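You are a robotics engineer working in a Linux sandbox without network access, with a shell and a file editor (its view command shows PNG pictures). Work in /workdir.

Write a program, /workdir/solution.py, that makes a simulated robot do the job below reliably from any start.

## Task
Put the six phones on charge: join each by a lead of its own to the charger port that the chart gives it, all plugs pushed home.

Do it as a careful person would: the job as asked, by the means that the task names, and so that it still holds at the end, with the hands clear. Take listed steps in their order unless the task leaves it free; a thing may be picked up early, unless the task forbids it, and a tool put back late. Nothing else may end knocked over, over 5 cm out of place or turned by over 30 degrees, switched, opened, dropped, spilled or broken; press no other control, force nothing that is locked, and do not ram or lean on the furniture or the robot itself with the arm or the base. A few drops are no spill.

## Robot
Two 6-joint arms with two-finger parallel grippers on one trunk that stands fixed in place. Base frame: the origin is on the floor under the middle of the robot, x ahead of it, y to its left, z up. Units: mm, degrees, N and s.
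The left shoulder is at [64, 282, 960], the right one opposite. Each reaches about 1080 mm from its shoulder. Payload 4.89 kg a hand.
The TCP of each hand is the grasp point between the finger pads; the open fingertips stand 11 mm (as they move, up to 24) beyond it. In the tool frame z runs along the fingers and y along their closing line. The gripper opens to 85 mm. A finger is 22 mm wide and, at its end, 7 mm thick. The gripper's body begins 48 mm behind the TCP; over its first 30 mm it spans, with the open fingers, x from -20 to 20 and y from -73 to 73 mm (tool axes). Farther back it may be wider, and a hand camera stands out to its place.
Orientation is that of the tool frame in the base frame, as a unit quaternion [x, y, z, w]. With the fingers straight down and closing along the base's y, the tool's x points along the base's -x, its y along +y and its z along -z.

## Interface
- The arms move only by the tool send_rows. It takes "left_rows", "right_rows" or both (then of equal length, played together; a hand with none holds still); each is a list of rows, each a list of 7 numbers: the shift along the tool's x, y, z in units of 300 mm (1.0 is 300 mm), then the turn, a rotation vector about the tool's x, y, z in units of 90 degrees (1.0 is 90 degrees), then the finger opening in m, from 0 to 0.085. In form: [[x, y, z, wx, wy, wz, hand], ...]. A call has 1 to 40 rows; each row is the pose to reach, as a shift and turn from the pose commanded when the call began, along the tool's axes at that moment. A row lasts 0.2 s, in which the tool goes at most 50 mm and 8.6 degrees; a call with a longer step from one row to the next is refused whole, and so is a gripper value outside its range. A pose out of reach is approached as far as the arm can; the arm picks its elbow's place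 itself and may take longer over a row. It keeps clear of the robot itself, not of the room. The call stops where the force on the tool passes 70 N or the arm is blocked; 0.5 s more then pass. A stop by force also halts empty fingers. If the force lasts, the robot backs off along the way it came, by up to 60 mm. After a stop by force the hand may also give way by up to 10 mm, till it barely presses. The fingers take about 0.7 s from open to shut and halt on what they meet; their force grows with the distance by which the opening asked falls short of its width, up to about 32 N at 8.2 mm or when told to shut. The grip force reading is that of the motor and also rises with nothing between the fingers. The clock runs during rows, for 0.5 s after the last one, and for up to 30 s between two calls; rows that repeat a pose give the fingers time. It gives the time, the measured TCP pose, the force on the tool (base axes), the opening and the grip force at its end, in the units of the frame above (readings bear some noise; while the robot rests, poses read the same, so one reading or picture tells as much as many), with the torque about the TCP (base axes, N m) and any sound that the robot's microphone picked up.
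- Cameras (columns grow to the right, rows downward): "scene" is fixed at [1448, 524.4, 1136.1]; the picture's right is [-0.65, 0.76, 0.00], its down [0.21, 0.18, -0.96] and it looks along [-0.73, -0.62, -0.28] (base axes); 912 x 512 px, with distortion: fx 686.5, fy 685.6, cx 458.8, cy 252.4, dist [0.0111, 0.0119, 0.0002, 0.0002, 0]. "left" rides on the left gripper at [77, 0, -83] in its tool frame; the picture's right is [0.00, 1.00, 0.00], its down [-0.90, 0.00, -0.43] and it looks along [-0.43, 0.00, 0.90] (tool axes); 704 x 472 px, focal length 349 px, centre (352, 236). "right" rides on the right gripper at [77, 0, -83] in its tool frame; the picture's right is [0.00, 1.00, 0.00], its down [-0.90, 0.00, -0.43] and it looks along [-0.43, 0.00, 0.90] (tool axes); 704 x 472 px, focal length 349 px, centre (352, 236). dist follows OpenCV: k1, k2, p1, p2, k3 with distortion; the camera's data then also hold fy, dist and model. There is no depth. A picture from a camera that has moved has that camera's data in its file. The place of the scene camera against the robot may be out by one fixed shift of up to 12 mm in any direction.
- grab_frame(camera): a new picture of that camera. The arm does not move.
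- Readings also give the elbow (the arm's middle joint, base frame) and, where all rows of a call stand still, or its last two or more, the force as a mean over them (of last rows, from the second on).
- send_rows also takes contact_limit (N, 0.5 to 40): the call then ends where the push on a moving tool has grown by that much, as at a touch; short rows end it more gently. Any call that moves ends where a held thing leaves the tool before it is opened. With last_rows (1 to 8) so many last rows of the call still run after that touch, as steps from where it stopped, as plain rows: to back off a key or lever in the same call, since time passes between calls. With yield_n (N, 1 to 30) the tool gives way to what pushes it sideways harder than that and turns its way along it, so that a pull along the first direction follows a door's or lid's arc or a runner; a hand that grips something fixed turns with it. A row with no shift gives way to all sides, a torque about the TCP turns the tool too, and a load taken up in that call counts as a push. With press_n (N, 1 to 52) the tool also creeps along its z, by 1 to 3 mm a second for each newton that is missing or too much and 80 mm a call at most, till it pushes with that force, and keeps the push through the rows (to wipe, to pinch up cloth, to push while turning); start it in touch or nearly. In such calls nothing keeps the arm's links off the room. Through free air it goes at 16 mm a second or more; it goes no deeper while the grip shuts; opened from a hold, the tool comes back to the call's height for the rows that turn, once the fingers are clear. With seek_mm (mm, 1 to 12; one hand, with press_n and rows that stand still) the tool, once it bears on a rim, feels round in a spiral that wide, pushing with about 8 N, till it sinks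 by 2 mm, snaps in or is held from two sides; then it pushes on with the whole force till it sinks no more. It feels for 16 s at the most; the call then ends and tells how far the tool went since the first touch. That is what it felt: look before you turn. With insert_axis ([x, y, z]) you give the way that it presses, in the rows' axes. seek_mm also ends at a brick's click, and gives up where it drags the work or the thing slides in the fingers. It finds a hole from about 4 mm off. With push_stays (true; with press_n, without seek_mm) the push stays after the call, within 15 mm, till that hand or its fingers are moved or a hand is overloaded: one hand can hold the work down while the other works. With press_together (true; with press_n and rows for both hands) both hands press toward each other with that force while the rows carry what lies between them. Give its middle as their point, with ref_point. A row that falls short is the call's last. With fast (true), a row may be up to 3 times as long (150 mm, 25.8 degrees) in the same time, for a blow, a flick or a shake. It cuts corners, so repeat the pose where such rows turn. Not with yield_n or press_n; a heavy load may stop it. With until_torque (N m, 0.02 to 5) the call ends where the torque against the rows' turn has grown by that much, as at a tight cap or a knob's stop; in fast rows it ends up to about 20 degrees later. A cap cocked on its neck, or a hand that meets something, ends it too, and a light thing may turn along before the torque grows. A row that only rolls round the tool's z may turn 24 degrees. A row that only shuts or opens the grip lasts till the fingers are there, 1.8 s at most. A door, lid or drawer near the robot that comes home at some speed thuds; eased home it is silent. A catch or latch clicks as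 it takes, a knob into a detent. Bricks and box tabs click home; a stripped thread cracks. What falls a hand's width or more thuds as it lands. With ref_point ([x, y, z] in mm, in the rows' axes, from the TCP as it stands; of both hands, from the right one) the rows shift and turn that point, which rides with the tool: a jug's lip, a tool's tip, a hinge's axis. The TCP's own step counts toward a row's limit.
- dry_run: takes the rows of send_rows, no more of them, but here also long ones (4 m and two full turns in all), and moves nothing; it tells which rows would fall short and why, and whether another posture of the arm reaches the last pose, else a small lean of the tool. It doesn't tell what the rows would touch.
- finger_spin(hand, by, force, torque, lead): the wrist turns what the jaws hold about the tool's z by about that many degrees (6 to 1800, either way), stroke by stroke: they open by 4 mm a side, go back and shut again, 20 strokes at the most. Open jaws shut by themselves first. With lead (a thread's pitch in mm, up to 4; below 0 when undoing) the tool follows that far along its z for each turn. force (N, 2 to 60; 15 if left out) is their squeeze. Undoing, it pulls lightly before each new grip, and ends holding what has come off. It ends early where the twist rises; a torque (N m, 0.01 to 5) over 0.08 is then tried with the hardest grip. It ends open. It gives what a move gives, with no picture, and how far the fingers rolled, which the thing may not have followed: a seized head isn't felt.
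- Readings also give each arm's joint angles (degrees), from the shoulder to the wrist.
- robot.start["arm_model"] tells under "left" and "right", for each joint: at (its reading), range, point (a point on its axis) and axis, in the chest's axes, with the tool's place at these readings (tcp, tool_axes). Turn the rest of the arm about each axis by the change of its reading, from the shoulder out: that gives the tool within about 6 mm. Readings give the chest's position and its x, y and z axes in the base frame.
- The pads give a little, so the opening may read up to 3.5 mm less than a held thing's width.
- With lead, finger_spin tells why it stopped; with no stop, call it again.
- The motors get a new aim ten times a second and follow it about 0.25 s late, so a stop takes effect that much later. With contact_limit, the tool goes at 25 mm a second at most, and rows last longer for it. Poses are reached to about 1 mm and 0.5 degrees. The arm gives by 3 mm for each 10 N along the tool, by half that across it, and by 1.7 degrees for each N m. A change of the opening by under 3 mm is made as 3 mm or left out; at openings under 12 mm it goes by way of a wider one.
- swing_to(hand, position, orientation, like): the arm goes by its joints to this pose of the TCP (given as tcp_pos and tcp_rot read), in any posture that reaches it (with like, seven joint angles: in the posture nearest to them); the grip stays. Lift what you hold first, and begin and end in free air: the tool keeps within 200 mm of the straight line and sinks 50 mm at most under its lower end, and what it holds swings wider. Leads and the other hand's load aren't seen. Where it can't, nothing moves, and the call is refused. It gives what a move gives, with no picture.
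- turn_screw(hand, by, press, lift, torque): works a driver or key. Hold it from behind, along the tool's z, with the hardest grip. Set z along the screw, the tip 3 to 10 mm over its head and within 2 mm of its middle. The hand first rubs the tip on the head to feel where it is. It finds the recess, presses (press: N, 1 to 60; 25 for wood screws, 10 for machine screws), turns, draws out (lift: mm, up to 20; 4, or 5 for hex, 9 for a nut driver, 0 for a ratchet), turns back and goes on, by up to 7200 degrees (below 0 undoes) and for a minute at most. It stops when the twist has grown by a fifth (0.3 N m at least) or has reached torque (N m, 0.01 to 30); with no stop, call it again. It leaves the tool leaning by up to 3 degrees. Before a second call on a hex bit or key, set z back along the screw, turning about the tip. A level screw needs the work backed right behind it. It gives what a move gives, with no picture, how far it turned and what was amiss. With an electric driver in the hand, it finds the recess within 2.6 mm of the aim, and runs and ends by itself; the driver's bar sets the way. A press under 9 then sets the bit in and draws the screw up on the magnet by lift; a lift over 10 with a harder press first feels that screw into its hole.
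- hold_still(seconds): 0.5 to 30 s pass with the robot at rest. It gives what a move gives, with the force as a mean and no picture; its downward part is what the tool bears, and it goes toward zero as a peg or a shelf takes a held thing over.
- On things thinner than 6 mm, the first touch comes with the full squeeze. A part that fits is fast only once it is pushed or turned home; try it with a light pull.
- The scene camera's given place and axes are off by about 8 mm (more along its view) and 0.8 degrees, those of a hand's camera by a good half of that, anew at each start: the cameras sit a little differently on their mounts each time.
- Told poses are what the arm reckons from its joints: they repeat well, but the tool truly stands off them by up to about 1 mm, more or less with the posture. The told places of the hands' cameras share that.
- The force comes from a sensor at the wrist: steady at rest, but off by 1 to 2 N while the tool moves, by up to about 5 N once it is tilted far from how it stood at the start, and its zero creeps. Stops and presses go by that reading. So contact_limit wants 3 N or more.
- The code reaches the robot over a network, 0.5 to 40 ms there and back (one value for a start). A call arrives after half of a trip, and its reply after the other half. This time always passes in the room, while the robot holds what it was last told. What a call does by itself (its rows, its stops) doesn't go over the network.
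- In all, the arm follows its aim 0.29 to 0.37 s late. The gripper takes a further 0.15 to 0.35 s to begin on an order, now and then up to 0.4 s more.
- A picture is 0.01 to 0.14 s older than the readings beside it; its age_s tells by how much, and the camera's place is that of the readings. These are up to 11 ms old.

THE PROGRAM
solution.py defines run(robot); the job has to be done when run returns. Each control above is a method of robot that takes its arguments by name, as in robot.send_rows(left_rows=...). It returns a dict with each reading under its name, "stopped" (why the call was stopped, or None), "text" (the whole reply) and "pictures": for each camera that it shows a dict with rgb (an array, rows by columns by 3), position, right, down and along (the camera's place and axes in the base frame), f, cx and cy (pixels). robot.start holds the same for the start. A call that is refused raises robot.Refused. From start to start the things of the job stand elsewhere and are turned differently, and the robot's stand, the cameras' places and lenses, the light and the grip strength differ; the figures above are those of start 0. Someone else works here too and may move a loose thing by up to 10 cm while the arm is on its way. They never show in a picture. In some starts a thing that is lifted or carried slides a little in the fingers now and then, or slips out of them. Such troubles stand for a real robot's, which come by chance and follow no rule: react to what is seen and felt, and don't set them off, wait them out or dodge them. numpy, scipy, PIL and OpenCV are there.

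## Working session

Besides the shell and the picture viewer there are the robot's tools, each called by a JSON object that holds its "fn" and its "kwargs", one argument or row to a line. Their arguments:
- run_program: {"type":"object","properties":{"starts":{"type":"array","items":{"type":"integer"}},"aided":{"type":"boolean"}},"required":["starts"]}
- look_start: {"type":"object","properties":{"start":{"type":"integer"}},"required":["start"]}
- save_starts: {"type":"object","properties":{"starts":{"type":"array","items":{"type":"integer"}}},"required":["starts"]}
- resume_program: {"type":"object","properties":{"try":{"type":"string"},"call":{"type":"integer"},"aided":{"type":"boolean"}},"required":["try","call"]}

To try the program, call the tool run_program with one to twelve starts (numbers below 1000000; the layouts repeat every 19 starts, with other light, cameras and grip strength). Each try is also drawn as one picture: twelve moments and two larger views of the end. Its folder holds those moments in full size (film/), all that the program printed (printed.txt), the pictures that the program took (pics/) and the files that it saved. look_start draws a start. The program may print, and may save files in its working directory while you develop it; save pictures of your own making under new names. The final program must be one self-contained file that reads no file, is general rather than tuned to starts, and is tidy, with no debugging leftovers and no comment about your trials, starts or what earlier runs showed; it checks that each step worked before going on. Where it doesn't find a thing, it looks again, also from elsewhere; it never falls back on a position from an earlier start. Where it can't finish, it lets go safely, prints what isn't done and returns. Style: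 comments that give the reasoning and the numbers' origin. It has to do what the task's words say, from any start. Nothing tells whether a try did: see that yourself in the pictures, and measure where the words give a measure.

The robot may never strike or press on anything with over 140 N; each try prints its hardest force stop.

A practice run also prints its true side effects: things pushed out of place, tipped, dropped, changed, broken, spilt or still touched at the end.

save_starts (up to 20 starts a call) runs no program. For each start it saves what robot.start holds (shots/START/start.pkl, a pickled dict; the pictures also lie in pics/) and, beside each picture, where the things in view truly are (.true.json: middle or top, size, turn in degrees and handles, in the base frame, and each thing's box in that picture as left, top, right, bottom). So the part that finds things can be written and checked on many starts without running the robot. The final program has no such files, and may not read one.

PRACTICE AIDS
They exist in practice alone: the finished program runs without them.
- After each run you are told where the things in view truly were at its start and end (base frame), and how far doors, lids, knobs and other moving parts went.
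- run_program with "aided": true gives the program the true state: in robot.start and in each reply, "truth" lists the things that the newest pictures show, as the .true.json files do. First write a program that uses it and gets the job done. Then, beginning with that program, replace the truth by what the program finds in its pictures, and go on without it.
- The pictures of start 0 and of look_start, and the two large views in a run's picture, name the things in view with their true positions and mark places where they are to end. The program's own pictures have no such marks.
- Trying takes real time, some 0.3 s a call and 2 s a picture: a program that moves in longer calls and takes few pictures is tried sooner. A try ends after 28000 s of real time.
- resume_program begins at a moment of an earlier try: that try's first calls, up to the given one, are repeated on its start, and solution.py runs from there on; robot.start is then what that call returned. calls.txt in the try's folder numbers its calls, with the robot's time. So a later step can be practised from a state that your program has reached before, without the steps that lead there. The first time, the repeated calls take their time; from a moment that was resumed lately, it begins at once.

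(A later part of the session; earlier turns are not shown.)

```bash
cd /workdir; ls; wc -l src/*.py dev/*.py
```

```text
__pycache__
dev
pics
runs
shots
solution.py
src
start0
tmp
   145 src/10_base.py
   112 src/20_camera.py
   132 src/30_station.py
    93 src/35_chart.py
   222 src/40_plugs.py
   133 src/50_survey.py
   315 src/60_skills.py
   215 src/70_job.py
    39 dev/ba.py
    66 dev/base.py
    21 dev/collect.py
    49 dev/debug.py
    23 dev/e1.py
     6 dev/e2.py
    17 dev/e3.py
    23 dev/e4.py
    40 dev/e5.py
    35 dev/e6.py
    34 dev/e7.py
    34 dev/e8.py
    26 dev/e9.py
    32 dev/fetch.py
     6 dev/lib.py
    18 dev/mont.py
    16 dev/p.py
    26 dev/reach.py
    26 dev/stations.py
    21 dev/t_arm.py
    17 dev/t_cal.py
     9 dev/t_chart.py
    13 dev/t_feat.py
    12 dev/t_hole.py
     9 dev/t_link.py
    17 dev/t_plug.py
     7 dev/t_x.py
    14 dev/tri.py
    14 dev/tri2.py
    34 dev/x1.py
  2071 total
```

```bash
cd /workdir; cat src/10_base.py src/20_camera.py
```

```text
"""Put six phones on charge: each by a lead of its own, to the port that the chart names.

The right hand does the work.  It first looks at the station from several sides, works out from
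those pictures how its camera really sits on its mount, and measures the table, the ports and the
phones' sockets.  Then it takes the leads one by one, wide plug first, and looks afresh before
every grasp and every insertion.  Units are mm, degrees and N; places are in the base frame.
"""
import itertools

import cv2
import numpy as np
from scipy.optimize import least_squares, linear_sum_assignment
from scipy.spatial.transform import Rotation
import sys, time, pickle  #D
np.set_printoptions(suppress=True, precision=1, linewidth=200)  #D
LOG = [None]  #D
def log(*a): print(*a, file=LOG[0])  #D

UP = np.array([0.0, 0.0, 1.0])

# The fingers, felt against the table: with a nearly shut grip their tips stand 24.8 mm beyond the
# TCP and are 22 mm wide and 5.8 mm thick.
FINGER_LENGTH, FINGER_WIDTH, FINGER_THICK = 24.8, 22.0, 5.8


class Trouble(Exception):
    """A step did not work; the message says what was seen or felt."""


def direction(heading):
    """The level unit vector at this angle from the base's x."""
    return np.array([np.cos(np.radians(heading)), np.sin(np.radians(heading)), 0.0])


def wrapped(angle):
    return (angle + 180.0) % 360.0 - 180.0


def hand_frame(heading, pitch=0.0, roll=0.0):
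    """Tool axes with the fingers down and the camera's side of the hand toward `heading`.

    Pitch tilts the fingers toward the heading, roll tilts them to the right of it.  At the
    working heading of about 90 degrees, a positive roll thus points them away from the robot.
    """
    ahead = direction(heading)
    upright = np.column_stack([ahead, np.cross(ahead, UP), -UP])
    return upright @ Rotation.from_euler('XY', [-roll, pitch], degrees=True).as_matrix()


class Hand:
    """One arm, moved through poses given in the base frame."""

    def __init__(self, robot, side):
        self.robot, self.side = robot, side
        self.read(robot.start)
        self.aim, self.aim_axes = self.pos, self.axes
        self.opening = min(self.gap, 85.0)
        chest = np.array(robot.start['chest position'])
        self.shoulder = chest + np.array(robot.start['arm_model'][side]['point'][0])
        self.sounds = []

    def read(self, reply):
        self.pos = np.array(reply[self.side + '_tcp_pos'], float)
        self.axes = Rotation.from_quat(reply[self.side + '_tcp_rot']).as_matrix()
        self.force = np.array(reply[self.side + '_force'], float)
        self.gap = float(reply[self.side + '_finger_gap'])

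    def forearm(self, pos, axes):
        """Both ends of the right forearm at this pose of the tool, or None if it is out of reach.

        From the arm model: the wrist's last axis lies 242 mm behind the TCP, the arm's plane
        passes 133.8 mm beside it, and a 100 mm link leads on to the forearm.  Upper arm and
        forearm are 425 and 392 mm long; 7 mm are kept in hand, as a straight arm cannot push.
        """
        wrist = pos - 242.0 * axes[:, 2] - self.shoulder
        bearing = np.arctan2(wrist[1], wrist[0]) - np.arcsin(133.8 / np.hypot(*wrist[:2]))
        outward = direction(np.degrees(bearing))
        link = np.array([-axes[2, 2], axes[:, 2] @ outward])
        out, up = np.array([wrist @ outward, wrist[2]]) - 100.0 * link / np.linalg.norm(link)
        span = np.hypot(out, up)
        if span > 810.0:
            return None
        rise = np.arctan2(up, out) + np.arccos((425 ** 2 + span ** 2 - 392 ** 2) / (850 * span))
        return (self.shoulder + 425 * (np.cos(rise) * outward + np.sin(rise) * UP),
                self.shoulder + out * outward + up * UP)

    def leaned(self, pos, heading, pitch=0.0, roll=0.0):
        """The wanted axes, with as much more roll as it takes to reach `pos`."""
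        while roll < 50 and self.forearm(pos, hand_frame(heading, pitch, roll)) is None:
            roll += 2
        return hand_frame(heading, pitch, roll)

    def send(self, rows, **options):
        """Play rows of (place, axes, opening); tell whether they ran to their end."""
        table = []
        for pos, axes, opening in rows:
            shift = self.aim_axes.T @ (pos - self.aim) / 300.0
            turn = Rotation.from_matrix(self.aim_axes.T @ axes).as_rotvec(degrees=True) / 90.0
            table.append([*map(float, shift), *map(float, turn), float(opening) / 1000.0])
        reply = self.robot.send_rows(**{self.side + '_rows': table}, **options)
        self.read(reply)
        self.sounds += [line for line in reply['text'].splitlines() if line.startswith('heard')]
        self.aim, self.aim_axes, self.opening = rows[-1]
        log('   ', self.side[0], len(rows), 'aim', self.aim, 'at', self.pos, 'F', self.force, 'gap', self.gap, 't', reply['clock'], (reply['stopped'] or '')[:70], [l for l in reply['text'].splitlines() if l.startswith('heard')] or '')  #D
        # Rows count from the commanded pose.  After a stop or a press that is only known from the
        # readings; otherwise it is nudged toward them, which evens out their 0.3 mm of scatter.
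        lost = reply['stopped'] or 'press_n' in options or np.linalg.norm(self.pos - self.aim) > 1
        share = 1.0 if lost else 0.3
        error = Rotation.from_matrix(self.aim_axes.T @ self.axes).as_rotvec()
        self.aim = self.aim + share * (self.pos - self.aim)
        self.aim_axes = self.aim_axes @ Rotation.from_rotvec(share * error).as_matrix()
        return not reply['stopped']

    def travel(self, *legs, **options):
        """Go through the legs, each made by `leg`; tell whether no stop cut that short."""
        rows, pos, axes, opening = [], self.aim, self.aim_axes, self.opening
        for to, to_axes, to_opening, step, dwell in legs:
            to = pos if to is None else np.asarray(to, float)
            opening = opening if to_opening is None else to_opening
            turn = Rotation.from_matrix(axes.T @ (axes if to_axes is None else to_axes)).as_rotvec()
            count = int(max(1, np.ceil(np.linalg.norm(to - pos) / step),
                            np.ceil(np.degrees(np.linalg.norm(turn)) / 8.0)))
            for share in np.arange(1, count + 1) / count:
                rows.append((pos + share * (to - pos),
                             axes @ Rotation.from_rotvec(share * turn).as_matrix(), opening))
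            rows += [rows[-1]] * dwell
            pos, axes = rows[-1][:2]
        return all(self.send(rows[first:first + 40], **options)
                   for first in range(0, len(rows), 40))

    def move(self, *legs):
        """Like travel, through free air, where the last pose must be reached."""
        goal = [leg_[0] for leg_ in legs if leg_[0] is not None]
        if not self.travel(*legs) or (goal and np.linalg.norm(self.pos - goal[-1]) > 4):
            raise Trouble('the %s hand was held up at %s' % (self.side, self.pos.round()))

    def grip(self, opening):
        self.travel(leg(opening=opening))


def leg(pos=None, axes=None, opening=None, step=45.0, dwell=0):
    """A straight stretch: `step` mm a row, then `dwell` rows at rest, since the arm lags its aim
    by about two rows and would cut the corner.  What is not given stays as it is."""
    return pos, axes, opening, step, dwell


# --------------------------------------------------------------------------------- the camera

class View:
    """One picture of the hand camera; `mount` is the shared correction of that camera's place."""

    def __init__(self, picture, mount):
        self.rgb = np.ascontiguousarray(picture['rgb'][..., :3])
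        left, _, right = np.linalg.svd(np.column_stack(
            [picture['right'], picture['down'], picture['along']]))
        self.told_axes, self.told_pos = left @ right, np.array(picture['position'], float)
        self.focal = picture['f']
        # The told centre counts from the picture's corner, OpenCV from the first pixel's middle.
        self.centre = np.array([picture['cx'], picture['cy']]) - 0.5
        self.mount = mount

    @property
    def pos(self):
        return self.told_pos + self.told_axes @ self.mount[:3]

    @property
    def axes(self):
        return self.told_axes @ Rotation.from_rotvec(self.mount[3:]).as_matrix()

    def project(self, points):
        seen = (np.asarray(points, float) - self.pos) @ self.axes
        return self.focal * seen[..., :2] / np.maximum(seen[..., 2:], 1e-3) + self.centre

    def rays(self, pixels):
        flat = (np.asarray(pixels, float) - self.centre) / self.focal
        rays = np.concatenate([flat, np.ones_like(flat[..., :1])], -1) @ self.axes.T
        return rays / np.linalg.norm(rays, axis=-1, keepdims=True)

    def clear_of_fingers(self):
        """Mask of the pixels that the fingers cover at no opening (they begin at row 275)."""
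        mask = np.full(self.rgb.shape[:2], 255, np.uint8)
        outline = [[0, 385], [120, 350], [180, 270], [524, 270], [584, 350], [704, 385],
                   [704, 472], [0, 472]]
        return cv2.fillPoly(mask, [np.array(outline)], 0)

    def clear_of_open_fingers(self):
        mask = self.clear_of_fingers()
        mask[:, 255:450] = 255
        return mask

    def sample(self, points, image=None):
        """The picture (or a map made from it) as it shows on this grid of places."""
        image = self.rgb.astype(np.float32) if image is None else image
        return cv2.remap(image, self.project(points).astype(np.float32), None, cv2.INTER_LINEAR)


def grid(origin, across, along, columns, rows):
    """Places origin + column * across + row * along, as an array of rows by columns by 3."""
    return (np.asarray(origin, float) + np.asarray(columns)[None, :, None] * across
            + np.asarray(rows)[:, None, None] * along)


def tints(rgb):
    """Log brightness, blueness and greenness.  Shade changes only the first of them."""
    red, green, blue = np.moveaxis(np.log(np.asarray(rgb, np.float32) + 6.0), -1, 0)
    return np.stack([(red + green + blue) / 3, blue - red, green - (red + blue) / 2], -1)


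def calibrate(views, mount):
    """Correct `mount` in place, and return the places of the features that it was fitted to.

    The camera sits several mm off its told place, but a plug must meet its port within 1 mm.
    Two sight lines to the same feature must cross; with the hand turned differently between the
    pictures, that is true for only one shift and turn of the camera on its mount.
    """
    sift = cv2.SIFT_create(1500, 3, 0.012, 10, 1.6, True)
    features = [sift.detectAndCompute(cv2.cvtColor(view.rgb, cv2.COLOR_RGB2GRAY),
                                      view.clear_of_open_fingers()) for view in views]
    pairs = []
    for a, b in itertools.combinations(range(len(views)), 2):
        (points_a, marks_a), (points_b, marks_b) = features[a], features[b]
        if min(len(points_a), len(points_b)) >= 2:
            pairs += [[a, *points_a[best.queryIdx].pt, b, *points_b[best.trainIdx].pt]
                      for best, second in cv2.BFMatcher().knnMatch(marks_a, marks_b, k=2)
                      if best.distance < 0.78 * second.distance]
    pairs = np.array(pairs).reshape(-1, 6)

    def sight_lines(sightings):
        origins, rays = np.empty((len(sightings), 3)), np.empty((len(sightings), 3))
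        for index, view in enumerate(views):
            own = sightings[:, 0] == index
            origins[own], rays[own] = view.pos, view.rays(sightings[own, 1:])
        return origins, rays

    def misses(trial, chosen):
        """By how many pixels each pair of sight lines fails to cross."""
        mount[:] = trial
        (from_a, ray_a), (from_b, ray_b) = sight_lines(chosen[:, :3]), sight_lines(chosen[:, 3:])
        across_a, across_b = np.cross(from_b - from_a, ray_a), np.cross(from_b - from_a, ray_b)
        spread = np.sqrt((across_a ** 2 + across_b ** 2).sum(1)) + 1e-9
        return views[0].focal * (across_a * ray_b).sum(1) / spread

    # 8 mm and 1 degree on the mount can make 20 pixels; false matches drop out as the fit closes in.
    for limit in (20.0, 6.0, 2.5, 1.2):
        kept = pairs[abs(misses(mount.copy(), pairs)) < limit]
        if len(kept) < 60:
            raise Trouble('the pictures share too few features to calibrate the camera')
        mount[:] = least_squares(misses, mount.copy(), args=(kept,), loss='cauchy',
                                 f_scale=limit / 4, x_scale=[1, 1, 1, 0.003, 0.003, 0.003]).x
    log('calibration', len(pairs), len(kept), mount[:3], np.degrees(mount[3:]) * 10, 'median px %.2f' % np.median(abs(misses(mount.copy(), kept))))  #D
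    (from_a, ray_a), (from_b, ray_b) = sight_lines(kept[:, :3]), sight_lines(kept[:, 3:])
    normal = np.cross(ray_a, ray_b)
    square = (normal ** 2).sum(1)
    depth = (np.cross(from_b - from_a, ray_b) * normal).sum(1) / (square + 1e-12)
    # Sight lines less than 15 degrees apart tell little of the depth.
    return (from_a + depth[:, None] * ray_a)[square > np.sin(np.radians(15)) ** 2]
```

```bash
cd /workdir; cat src/30_station.py src/35_chart.py src/40_plugs.py
```

```text
# -------------------------------------------------------------------------------- the station

# The furniture, measured with the calibrated camera.  Heights count from the table top, and
# "ahead" from the line of the phones' front ends toward the leads.
PHONE_PITCH, PHONE_WIDTH, PHONE_LENGTH, PHONE_TOP = 78.0, 66.5, 146.0, 75.0
SOCKET_SIZE, SOCKET_HEIGHT = (9.6, 3.8), 70.0
PORT_PITCH, PORT_SIZE, PORT_HEIGHT = 48.0, (13.4, 5.6), 27.0
CHARGER_AHEAD, CHARGER_LENGTH, CHARGER_TOP = 48.0, 298.0, 44.0
AXIS_DROP = 0.9  # a seated plug bears no load this far under the middle of the dark opening
USUAL_TABLE = 740.0  # a work table's height: for the first rough look, until it is measured


def wood_tint(tint):
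    """The commonest tint among these pixels: that of the table, which fills most of them."""
    tint = tint.reshape(-1, 3)
    wood = np.median(tint, 0)
    for reach in (0.3, 0.15, 0.1):
        near = np.hypot(*(tint[:, 1:] - wood[1:]).T) < reach
        wood = np.median(tint[near], 0) if near.any() else wood
    return wood


def find_rack(view, table):
    """Middle of the phones' front line and the heading in which their sockets face, or None.

    Seen from above, the rack is a comb: six bars that are not wood, with wood between them.
    """
    step = 2.0
    below = np.append(view.pos[:2], table + PHONE_TOP)
    columns, rows = np.arange(-400, 400, step), np.arange(-400, 160, step)
    comb = np.zeros((int(PHONE_LENGTH / step) + 7, int(6 * PHONE_PITCH / step) + 1), np.float32)
    across = (np.arange(comb.shape[1]) * step) % PHONE_PITCH - PHONE_PITCH / 2
    bars = abs(across) < PHONE_WIDTH / 2
    comb[3:-4, bars] = 1
    comb = np.where(comb > 0, 1 / comb.sum(), -1 / (comb == 0).sum()).astype(np.float32)
    best = (0.25, None)  # a rack in plain view scores over 0.5
    wood = None
    for heading in np.arange(70.0, 110.5, 1.0):
        places = grid(below, direction(heading - 90), direction(heading), columns, rows)
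        seen = view.sample(places, view.clear_of_open_fingers()) > 250
        tint = tints(view.sample(places))
        wood = wood_tint(tint[seen]) if wood is None else wood
        foreign = np.clip(np.hypot(*np.moveaxis(tint[..., 1:] - wood[1:], -1, 0)) / 0.3, 0, 1)
        scores = cv2.matchTemplate(np.where(seen, foreign, 0.5).astype(np.float32), comb,
                                   cv2.TM_CCORR)
        _, score, _, (column, row) = cv2.minMaxLoc(scores)
        if score > best[0]:
            best = (score, (places[row + comb.shape[0] - 4, column + comb.shape[1] // 2], heading))
    log('rack', best)  #D
    return best[1]


def find_hole(views, guess, heading, size, reach):
    """Middle of the dark opening of this size on an upright face near `guess`, and its contrast.

    Each picture is laid onto trial faces.  Only on the true one do they all show, at the same
    place, a box that is darker than each of its four borders.  `reach` bounds the search across,
    ahead and up.
    """
    step, border = 0.25, 1.5
    across, ahead = direction(heading - 90), direction(heading)
    width, height, rim = (int(round(length / step)) | 1 for length in (*size, border))
    aside, above = (width + rim) // 2, (height + rim) // 2
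    pad_x, pad_z = aside + rim, above + rim
    columns = np.arange(-int(reach[0] / step) - pad_x, int(reach[0] / step) + pad_x + 1) * step
    rows = np.arange(-int(reach[2] / step) - pad_z, int(reach[2] / step) + pad_z + 1) * step
    maps = [np.log(view.rgb.max(2).astype(np.float32) + 4) for view in views]
    best = (guess, 0.0)
    for depth in np.arange(-reach[1], reach[1] + step, step):
        places = grid(guess + depth * ahead, across, UP, columns, rows)
        total = 0
        for view, brightness in zip(views, maps):
            face = view.sample(places, brightness)
            box, upright, level = (cv2.blur(face, shape) for shape in
                                   ((width, height), (rim, height), (width, rim)))
            borders = np.array([np.roll(upright, aside, 1), np.roll(upright, -aside, 1),
                                np.roll(level, above, 0), np.roll(level, -above, 0)])
            total = total + (borders.mean(0) + borders.min(0)) / 2 - box
        total = total[pad_z:-pad_z, pad_x:-pad_x] / len(views)
        _, contrast, _, (column, row) = cv2.minMaxLoc(total)
        if contrast > best[1]:
            best = (places[row + pad_z, column + pad_x], contrast)
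    return best


def good_views(views, point, heading):
    """Those of the views that show an opening here from near by and from its front."""
    chosen = []
    for view in views:
        sight = view.pos - point
        column, row = view.project(point).round().astype(int)
        rows, columns = view.rgb.shape[:2]
        if (np.linalg.norm(sight) < 290 and sight @ direction(heading) > 0.4 * np.linalg.norm(sight)
                and 25 < column < columns - 25 and 15 < row < rows - 15
                and view.clear_of_open_fingers()[row + 5, column]):
            chosen.append(view)
    return chosen


class Station:
    """Charger and rack.  The origin is on the table, under the middle of the charger's face."""

    def __init__(self, origin, heading):
        self.origin, self.heading = np.asarray(origin, float), heading
        self.across, self.ahead = direction(heading - 90), direction(heading)
        self.cast = 1.0  # red over blue of a white thing in this camera's pictures

    @property
    def table(self):
        return self.origin[2]

    def at(self, across, ahead, height=0.0):
        return self.origin + across * self.across + ahead * self.ahead + height * UP

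    def local(self, points):
        return (np.asarray(points) - self.origin) @ np.column_stack([self.across, self.ahead, UP])

    def holds(self, points, margin=0.0):
        """Which of the points lie within `margin` of the charger, or of the rack with its phones.
        The shelf stands out 5 mm from under the phones, and 13 mm beside them."""
        across, ahead, height = np.moveaxis(self.local(points), -1, 0)
        return (((abs(across) < CHARGER_LENGTH / 2 + margin) & (ahead < margin)
                 & (height < CHARGER_TOP + margin))
                | ((abs(across) < 3 * PHONE_PITCH + 7 + margin) & (ahead < 5 - CHARGER_AHEAD + margin)
                   & (height < PHONE_TOP + margin)))

    def hides(self, eye, places):
        """Which of these places on the table the furniture hides from that eye."""
        rise = (eye - places) / (eye[2] - places[..., 2:])
        return np.any([self.holds(places + height * rise, 2.0) for height in (0, 20, 39, 55, 71)], 0)



# ---------------------------------------------------------------------------------- the chart

class Chart:
    """The board behind the rack, as the plane that most of the features there lie in."""

    ROW_PITCH, SWATCH = 43.5, (66.0, 28.0)  # measured on the board

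    def __init__(self, features, station):
        across, ahead, height = station.local(features).T
        behind = -ahead - CHARGER_AHEAD - PHONE_LENGTH
        points = features[(abs(across) < 400) & (behind > 15) & (behind < 400) & (height > PHONE_TOP)]
        if len(points) < 15:
            raise Trouble('no chart is seen behind the rack')
        trios = points[np.random.default_rng(0).integers(len(points), size=(400, 3))]
        normals = np.cross(trios[:, 1] - trios[:, 0], trios[:, 2] - trios[:, 0])
        normals /= np.linalg.norm(normals, axis=1, keepdims=True) + 1e-9
        fitting = abs(((points - trios[:, :1]) * normals[:, None]).sum(2)) < 3.0
        facing = abs(normals @ station.ahead) > 0.7
        points = points[fitting[np.argmax(fitting.sum(1) * facing)]]
        self.middle = points.mean(0)
        normal = np.linalg.svd(points - self.middle, full_matrices=False)[2][2]
        self.normal = normal * np.sign(normal @ station.ahead)
        self.across = np.cross(self.normal, UP) / np.linalg.norm(np.cross(self.normal, UP))
        self.down = np.cross(self.normal, self.across)
        self.near_edge = points[:, 0].min() - 30.0  # the margin of the paper has no features
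        log('chart', len(points), self.middle, self.normal * 100, points.min(0), points.max(0))  #D

    def clears(self, elbow, wrist):
        """Whether a forearm, with its joints some 70 mm thick about its axis, keeps off the board."""
        share = np.clip((self.near_edge - elbow[0]) / (wrist[0] - elbow[0]), 0, 1)
        return min((point - self.middle) @ self.normal
                   for point in (wrist, elbow + share * (wrist - elbow))) > 82

    def read(self, view, phones):
        """For each row from the top the phone whose colour it shows, and the paper's colour.

        `phones` holds the phones' colours.  None is returned unless this picture shows six even
        fields, one under the other, of which each is clearly like one of the phones.
        """
        step = 2.0
        span = np.arange(-300, 300, step)
        places = grid(self.middle, self.across, self.down, span, span)
        rgb = view.sample(places)
        seen = view.sample(places, view.clear_of_open_fingers()) > 250
        near = rgb[seen & (np.linalg.norm(places - self.middle, axis=2) < 80)]
        if len(near) < 200:
            return None
        paper = np.median(near[near.min(1) > np.median(near.min(1))], 0)
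        hue = (tints(rgb) - tints(paper))[..., 1:]
        coloured = (np.clip(np.linalg.norm(hue, axis=2) / 0.3, 0, 1) * seen).astype(np.float32)
        width, height = (int(length / step) for length in self.SWATCH)
        tops = 3 + (np.arange(6) * self.ROW_PITCH / step).round().astype(int)
        comb = np.zeros((tops[-1] + height + 3, width + 8), np.float32)
        for top in tops:
            comb[top:top + height, 4:-4] = 1
        comb = np.where(comb > 0, 1 / comb.sum(), -1 / (comb == 0).sum()).astype(np.float32)
        scores = cv2.matchTemplate(coloured, comb, cv2.TM_CCORR)
        peaks = np.argwhere((scores == cv2.dilate(scores, np.ones((15, 15)))) & (scores > 0.3))
        phone_hues = (tints(phones) - tints(paper))[:, 1:]
        for row, column in sorted(peaks, key=lambda peak: -scores[tuple(peak)]):
            boxes = [np.s_[row + top + 3:row + top + height - 3, column + 9:column + width - 1]
                     for top in tops]
            if not all(seen[box].mean() > 0.9 and rgb[box].max(2).std() < 0.15 * rgb[box].max(2).mean()
                       for box in boxes):
                continue
            hues = np.array([np.median(hue[box], (0, 1)) for box in boxes])
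            unlike = np.linalg.norm(hues[:, None] - phone_hues[None], axis=2)
            order = linear_sum_assignment(unlike)[1]
            log('chart rows', scores[row, column], order, unlike[range(6), order] * 10, np.sort(unlike, 1)[:, 1] * 10, paper)  #D
            if (unlike.argmin(1) == order).all():
                return order, paper
        return None


def phone_colours(view, station):
    """The colours of the phones' backs, from the robot's side of the rack outward."""
    return np.array([np.median(view.sample(grid(
        station.at((slot - 2.5) * PHONE_PITCH, -CHARGER_AHEAD, PHONE_TOP), station.across,
        -station.ahead, np.arange(-20, 21, 2), np.arange(15, 70, 2))), (0, 1)) for slot in range(6)])


def first_port_is_nearest(view, station):
    """Whether the numbers on the charger's top rise away from the robot.  Half way up, a 1 is
    only a stem, with less than half the ink of a 6."""
    inks = []
    for slot in (0, 5):
        label = view.sample(grid(station.at((slot - 2.5) * PORT_PITCH, 0, CHARGER_TOP), station.across,
                                 -station.ahead, np.arange(-16, 16, 0.5), np.arange(11, 20, 0.5)))
        inks.append((label.mean(2) < 0.6 * np.percentile(label.mean(2), 80)).mean())
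    log('inks', np.array(inks) * 100)  #D
    return inks[0] < inks[1]

# ---------------------------------------------------------------------------------- the leads

class Kind:
    """The shape of a plug, measured in close pictures; the widths agree with the grip's reading."""

    def __init__(self, name, width, height, length, tip_width, tip_length):
        self.name, self.width, self.height, self.length = name, width, height, length
        self.tip_width, self.tip_length = tip_width, tip_length


WIDE, SMALL = Kind('wide', 16.0, 8.0, 24.0, 12.0, 9.0), Kind('small', 12.0, 7.0, 22.0, 8.3, 6.5)
SLEEVE_LENGTH, SLEEVE_WIDTH, CABLE_WIDTH, CABLE_LENGTH = 10.0, 5.5, 3.6, 355.0


class Plug:
    """A plug on the table.  `front` is the middle of its body's front face, where the metal tip
    begins; `heading` points from there back to its cable, which may prop that end up by `tilt`."""

    def __init__(self, kind, front, heading, white, score, tilt=0.0):
        self.kind, self.front, self.heading, self.tilt = kind, front, heading, tilt
        self.white, self.score = white, score

    def at(self, back):
        return self.front + back * hand_frame(self.heading, self.tilt)[:, 0]

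    @property
    def middle(self):
        return self.at(self.kind.length / 2)

    @property
    def cable_end(self):
        return self.at(self.kind.length + SLEEVE_LENGTH)
    def __repr__(self): return '%s%s(%.0f,%.0f,%.0f q%.2f%s)' % (self.kind.name[0], 'bw'[int(self.white)], *self.front[:2], self.heading, self.score, ' z%.1f t%.1f' % (self.front[2], self.tilt) if self.tilt else '')  #D


def outline(kind, step, slant=(0.0, 0.0)):
    """A filter that answers 1 to this plug's outline and 0 to any even ground.

    Rows run from the tip back along the cable.  Seen from aside, a plug shows its flanks too and
    looks wider and longer by its height times `slant` (less a little for its rounded edges).
    Also returned: the row of the body's front face.
    """
    fine = 0.25
    across, back = np.meshgrid(np.arange(-16, 16 + fine, fine), np.arange(-16, 46 + fine, fine))
    wider, longer = 0.4 * kind.height * np.abs(slant)
    shape = ((abs(across) < kind.width / 2 + wider) & (back > -longer)
             & (back < kind.length + longer))
    shape |= ((abs(across) < kind.tip_width / 2 + wider / 2) & (back > -kind.tip_length - longer / 2)
              & (back < 1))
    shape |= (abs(across) < SLEEVE_WIDTH / 2) & (back > 1) & (back < kind.length + SLEEVE_LENGTH)
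    shape |= (abs(across) < CABLE_WIDTH / 2) & (back > 1)
    inward = cv2.distanceTransform(shape.astype(np.uint8), cv2.DIST_L2, 3) * fine
    outward = cv2.distanceTransform((~shape).astype(np.uint8), cv2.DIST_L2, 3) * fine
    # The outline tells most, so the body's core counts for less; the cable soon bends away.
    fade = np.clip((kind.length + 19 - back) / 9, 0, 1)
    inside = shape * np.where(inward < 2.5, 1.0, 0.5) * fade
    outside = (~shape & (outward < 3.0)) * fade
    weights = (inside / inside.sum() - outside / outside.sum()).astype(np.float32)
    every = int(round(step / fine))
    weights = cv2.blur(weights, (every | 1, every | 1))[::every, ::every] * every ** 2
    return weights - weights.mean(), int(round(16 / step))


class Tabletop:
    """What one picture shows of the table in front of the station, as maps at 0.5 mm a cell."""

    STEP = 0.5

    def __init__(self, view, station):
        self.view, self.station = view, station
        self.height = station.table + 4.0  # half way up a plug
        self.origin = station.at(-330, -30, 4.0)
        places = grid(self.origin, station.across, station.ahead, np.arange(0, 720, self.STEP),
                      np.arange(0, 350, self.STEP))
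        rgb = view.sample(places)
        self.seen = ((view.sample(places, view.clear_of_open_fingers()) > 250)
                     & ~station.hides(view.pos, places[::4, ::4]).repeat(4, 0).repeat(4, 1))
        # White, black and metal all lack the wood's yellow, so the share of it that is missing
        # in a cell tells how much of the cell is covered, however blurred the picture is.
        yellow = rgb[..., 0] - rgb[..., 2] * station.cast
        bright = rgb.mean(2) + 1
        tint = tints(rgb[::4, ::4])
        wood = wood_tint(tint[self.seen[::4, ::4]])
        bare = (np.hypot(*np.moveaxis(tint[..., 1:] - wood[1:], -1, 0)) < 0.12) & self.seen[::4, ::4]
        bare = cv2.erode(bare.astype(np.uint8), np.ones((3, 3), np.uint8)).astype(np.float32)

        def of_bare_wood(values):
            """The values as the wood close by has them, in whatever shade lies there."""
            blurred = [cv2.GaussianBlur(layer, (0, 0), 3) + 0.01 * cv2.GaussianBlur(layer, (0, 0), 15)
                       for layer in (values[::4, ::4] * bare, bare)]
            usual = np.median(values[::4, ::4][bare > 0]) if bare.any() else 1.0
            return cv2.resize((blurred[0] + 1e-5 * usual) / (blurred[1] + 1e-5), values.shape[::-1])

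        self.cover = np.clip(1.25 * (0.9 - yellow / np.maximum(of_bare_wood(yellow), 3)), 0, 1)
        self.cover[~self.seen] = 0.4
        self.shade = np.log(bright / of_bare_wood(bright))
        # The table's top is the hull of the wood; the dark floor beyond it is no plug.
        self.on_table = np.zeros(self.seen.shape, np.uint8)
        solid = cv2.findNonZero(cv2.erode(bare, np.ones((3, 3), np.uint8)).astype(np.uint8))
        if solid is not None:
            cv2.fillConvexPoly(self.on_table, cv2.convexHull(solid) * 4, 1)
            self.on_table = cv2.dilate(self.on_table, np.ones((17, 17), np.uint8))

    def cells(self, points):
        offset = np.asarray(points) - self.origin
        return np.stack([offset @ self.station.across, offset @ self.station.ahead], -1) / self.STEP

    def read(self, layer, points):
        """A map's values at a grid of places."""
        return cv2.remap(layer.astype(np.float32, copy=False), self.cells(points).astype(np.float32),
                         None, cv2.INTER_LINEAR, borderMode=cv2.BORDER_REPLICATE)

    def as_seen(self, point):
        """Where a thing that is not on the table appears in the maps."""
        sight = point - self.view.pos
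        return self.view.pos + sight * (self.height - self.view.pos[2]) / sight[2]

    def fit(self, middle, heading, kind, turns):
        """The best fit of a plug of this kind within 7 mm and these turns of a rough pose."""
        sight = middle - self.view.pos
        fits = []
        weights, front_row = outline(kind, self.STEP, [sight @ direction(heading + turn) / sight[2]
                                                       for turn in (-90, 0)])
        columns = (np.arange(weights.shape[1] + 28) - weights.shape[1] // 2 - 14) * self.STEP
        rows = (np.arange(weights.shape[0] + 28) - front_row - 14) * self.STEP - kind.length / 2
        for turn in turns:
            places = grid(middle, direction(heading + turn - 90), direction(heading + turn),
                          columns, rows)
            scores = cv2.matchTemplate(self.read(self.cover, places), weights, cv2.TM_CCORR)
            _, score, _, (column, row) = cv2.minMaxLoc(scores)
            fits.append((score, *places[row + front_row, column + weights.shape[1] // 2], turn))
        # The mean over the fits that are nearly as good as the best is finer than their steps.
        fits = np.array(fits)
        score = fits[:, 0].max()
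        *front, turn = np.average(fits[:, 1:], 0, np.maximum(fits[:, 0] - score + 0.015, 0))
        front, heading = np.array(front), (heading + turn) % 360
        # A black body may shine, so its round sleeve and cable are asked as well.
        spine = grid(front, direction(heading - 90), direction(heading), [-1, 0, 1],
                     np.arange(2, kind.length + 18))
        return Plug(kind, front, heading, np.median(self.read(self.shade, spine)) > -0.1, score)

    def plug_near(self, middle, heading, kinds=(WIDE, SMALL)):
        rough = max((self.fit(middle, heading, kind, range(-12, 13, 6)) for kind in kinds),
                    key=lambda plug: plug.score)
        return self.fit(rough.middle, rough.heading, rough.kind, range(-5, 6))

    def plugs(self):
        """All that looks like a loose plug, the surest first."""
        cover = cv2.resize(self.cover, None, fx=0.5, fy=0.5, interpolation=cv2.INTER_AREA)
        weights, front_row = outline(Kind('either', 14.5, 7.5, 23.0, 10.0, 8.0), 1.0)
        headings, answers = np.arange(0, 360, 15), []
        for heading in headings:
            turn = cv2.getRotationMatrix2D((weights.shape[1] // 2, front_row + 11.5),
                                           float(self.station.heading - heading), 1.0)
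            turn[:, 2] += 36 - np.array([weights.shape[1] // 2, front_row + 11.5])
            answers.append(cv2.filter2D(cover, -1, cv2.warpAffine(weights, turn, (73, 73))))
        best, which = np.max(answers, 0), np.argmax(answers, 0)
        best[~(self.seen & (self.on_table > 0))[::2, ::2]] = 0
        peaks = np.argwhere((best == cv2.dilate(best, np.ones((9, 9), np.uint8))) & (best > 0.27))
        found = []
        for row, column in sorted(peaks, key=lambda peak: -best[tuple(peak)])[:30]:
            middle = self.origin + column * self.station.across + row * self.station.ahead
            if all(np.linalg.norm(middle - plug.middle) > 11 or plug.score < 0.6 for plug in found):
                found += [self.plug_near(middle, headings[which[row, column]] + flip)
                          for flip in (0, 180)]
        kept = []
        for plug in sorted(found, key=lambda plug: -plug.score):
            spine = np.array([plug.at(back) for back in (0, 11, 22)])
            if plug.score > 0.35 and all(
                    np.linalg.norm(spine - other.at(back), axis=1).min() > 9
                    for other in kept for back in (-4, 4, 12, 20, 28)):
                kept.append(plug)
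        return kept


    def links(self, start, heading, white, plugs):
        """For each plug, how well a cable of this colour is seen to run to it from `start`.

        Many paths are grown at once, 4 mm a step, and those are kept that stay on such a cable
        and bend least.  The answer is near 1 for an unbroken cable and 0 where no path arrives.
        """
        tone = np.clip((self.shade + 0.1) / 0.2 if white else -self.shade / 0.3, 0, 1)
        cable = cv2.GaussianBlur(self.cover * (0.4 + 0.6 * tone), (0, 0), 1.2)
        cable[~self.seen | (self.on_table == 0)] = 0.55  # a cable may or may not be there
        turns = np.array([0, -5, 5, -11, 11, -19, 19, -28, 28])  # at most a radius of 8 mm
        ends = np.array([plug.cable_end for plug in plugs]).reshape(-1, 3)
        arrivals = np.array([plug.heading + 180 for plug in plugs])
        places = start + np.array([-2, 0, 2])[:, None] * direction(heading - 90)
        headings, bends, costs = np.full(3, float(heading)), np.zeros(3), np.zeros(3)
        best = np.zeros(len(plugs))
        for count in range(1, int(1.25 * CABLE_LENGTH / 4)):
            costs = (costs[:, None] + (turns / 45) ** 2 + ((turns - bends[:, None]) / 30) ** 2).ravel()
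            bends, headings = np.tile(turns, len(bends)), (headings[:, None] + turns).ravel()
            angles = np.radians(headings)
            places = places.repeat(len(turns), 0) + 4 * np.column_stack(
                [np.cos(angles), np.sin(angles), 0 * angles])
            costs += 1 - self.read(cable, places[None])[0]
            order = np.argsort(costs)
            states = np.column_stack([places[order, :2] / 2, headings[order] / 10]).round()
            kept = order[np.sort(np.unique(states @ [1e6, 1e3, 1], return_index=True)[1])[:600]]
            places, headings, bends, costs = places[kept], headings[kept], bends[kept], costs[kept]
            if count > 0.8 * CABLE_LENGTH / 4:
                there = ((np.linalg.norm(places[:, None, :2] - ends[:, :2], axis=2) < 5)
                         & (abs(wrapped(headings[:, None] - arrivals)) < 35))
                best = np.maximum(best, (there * (1 - costs[:, None] / count)).max(0))
        return best


def in_space(plug, eye, other, other_eye):
    """A plug's true height and tilt, from how it appears on the table to two eyes.

    To each eye, the plug's axis lies in one plane with its image; the two planes cross in it.
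    """
    normal, other_normal = (np.cross(seen.front - at, direction(seen.heading))
                            for seen, at in ((plug, eye), (other, other_eye)))
    axis = np.cross(normal, other_normal)
    axis *= np.sign(axis @ direction(plug.heading)) / np.linalg.norm(axis)
    sight = plug.front - eye
    front = eye + sight * ((other_eye - eye) @ other_normal) / (sight @ other_normal)
    return Plug(plug.kind, front, np.degrees(np.arctan2(axis[1], axis[0])) % 360, plug.white,
                min(plug.score, other.score), np.degrees(np.arcsin(axis[2])))
```

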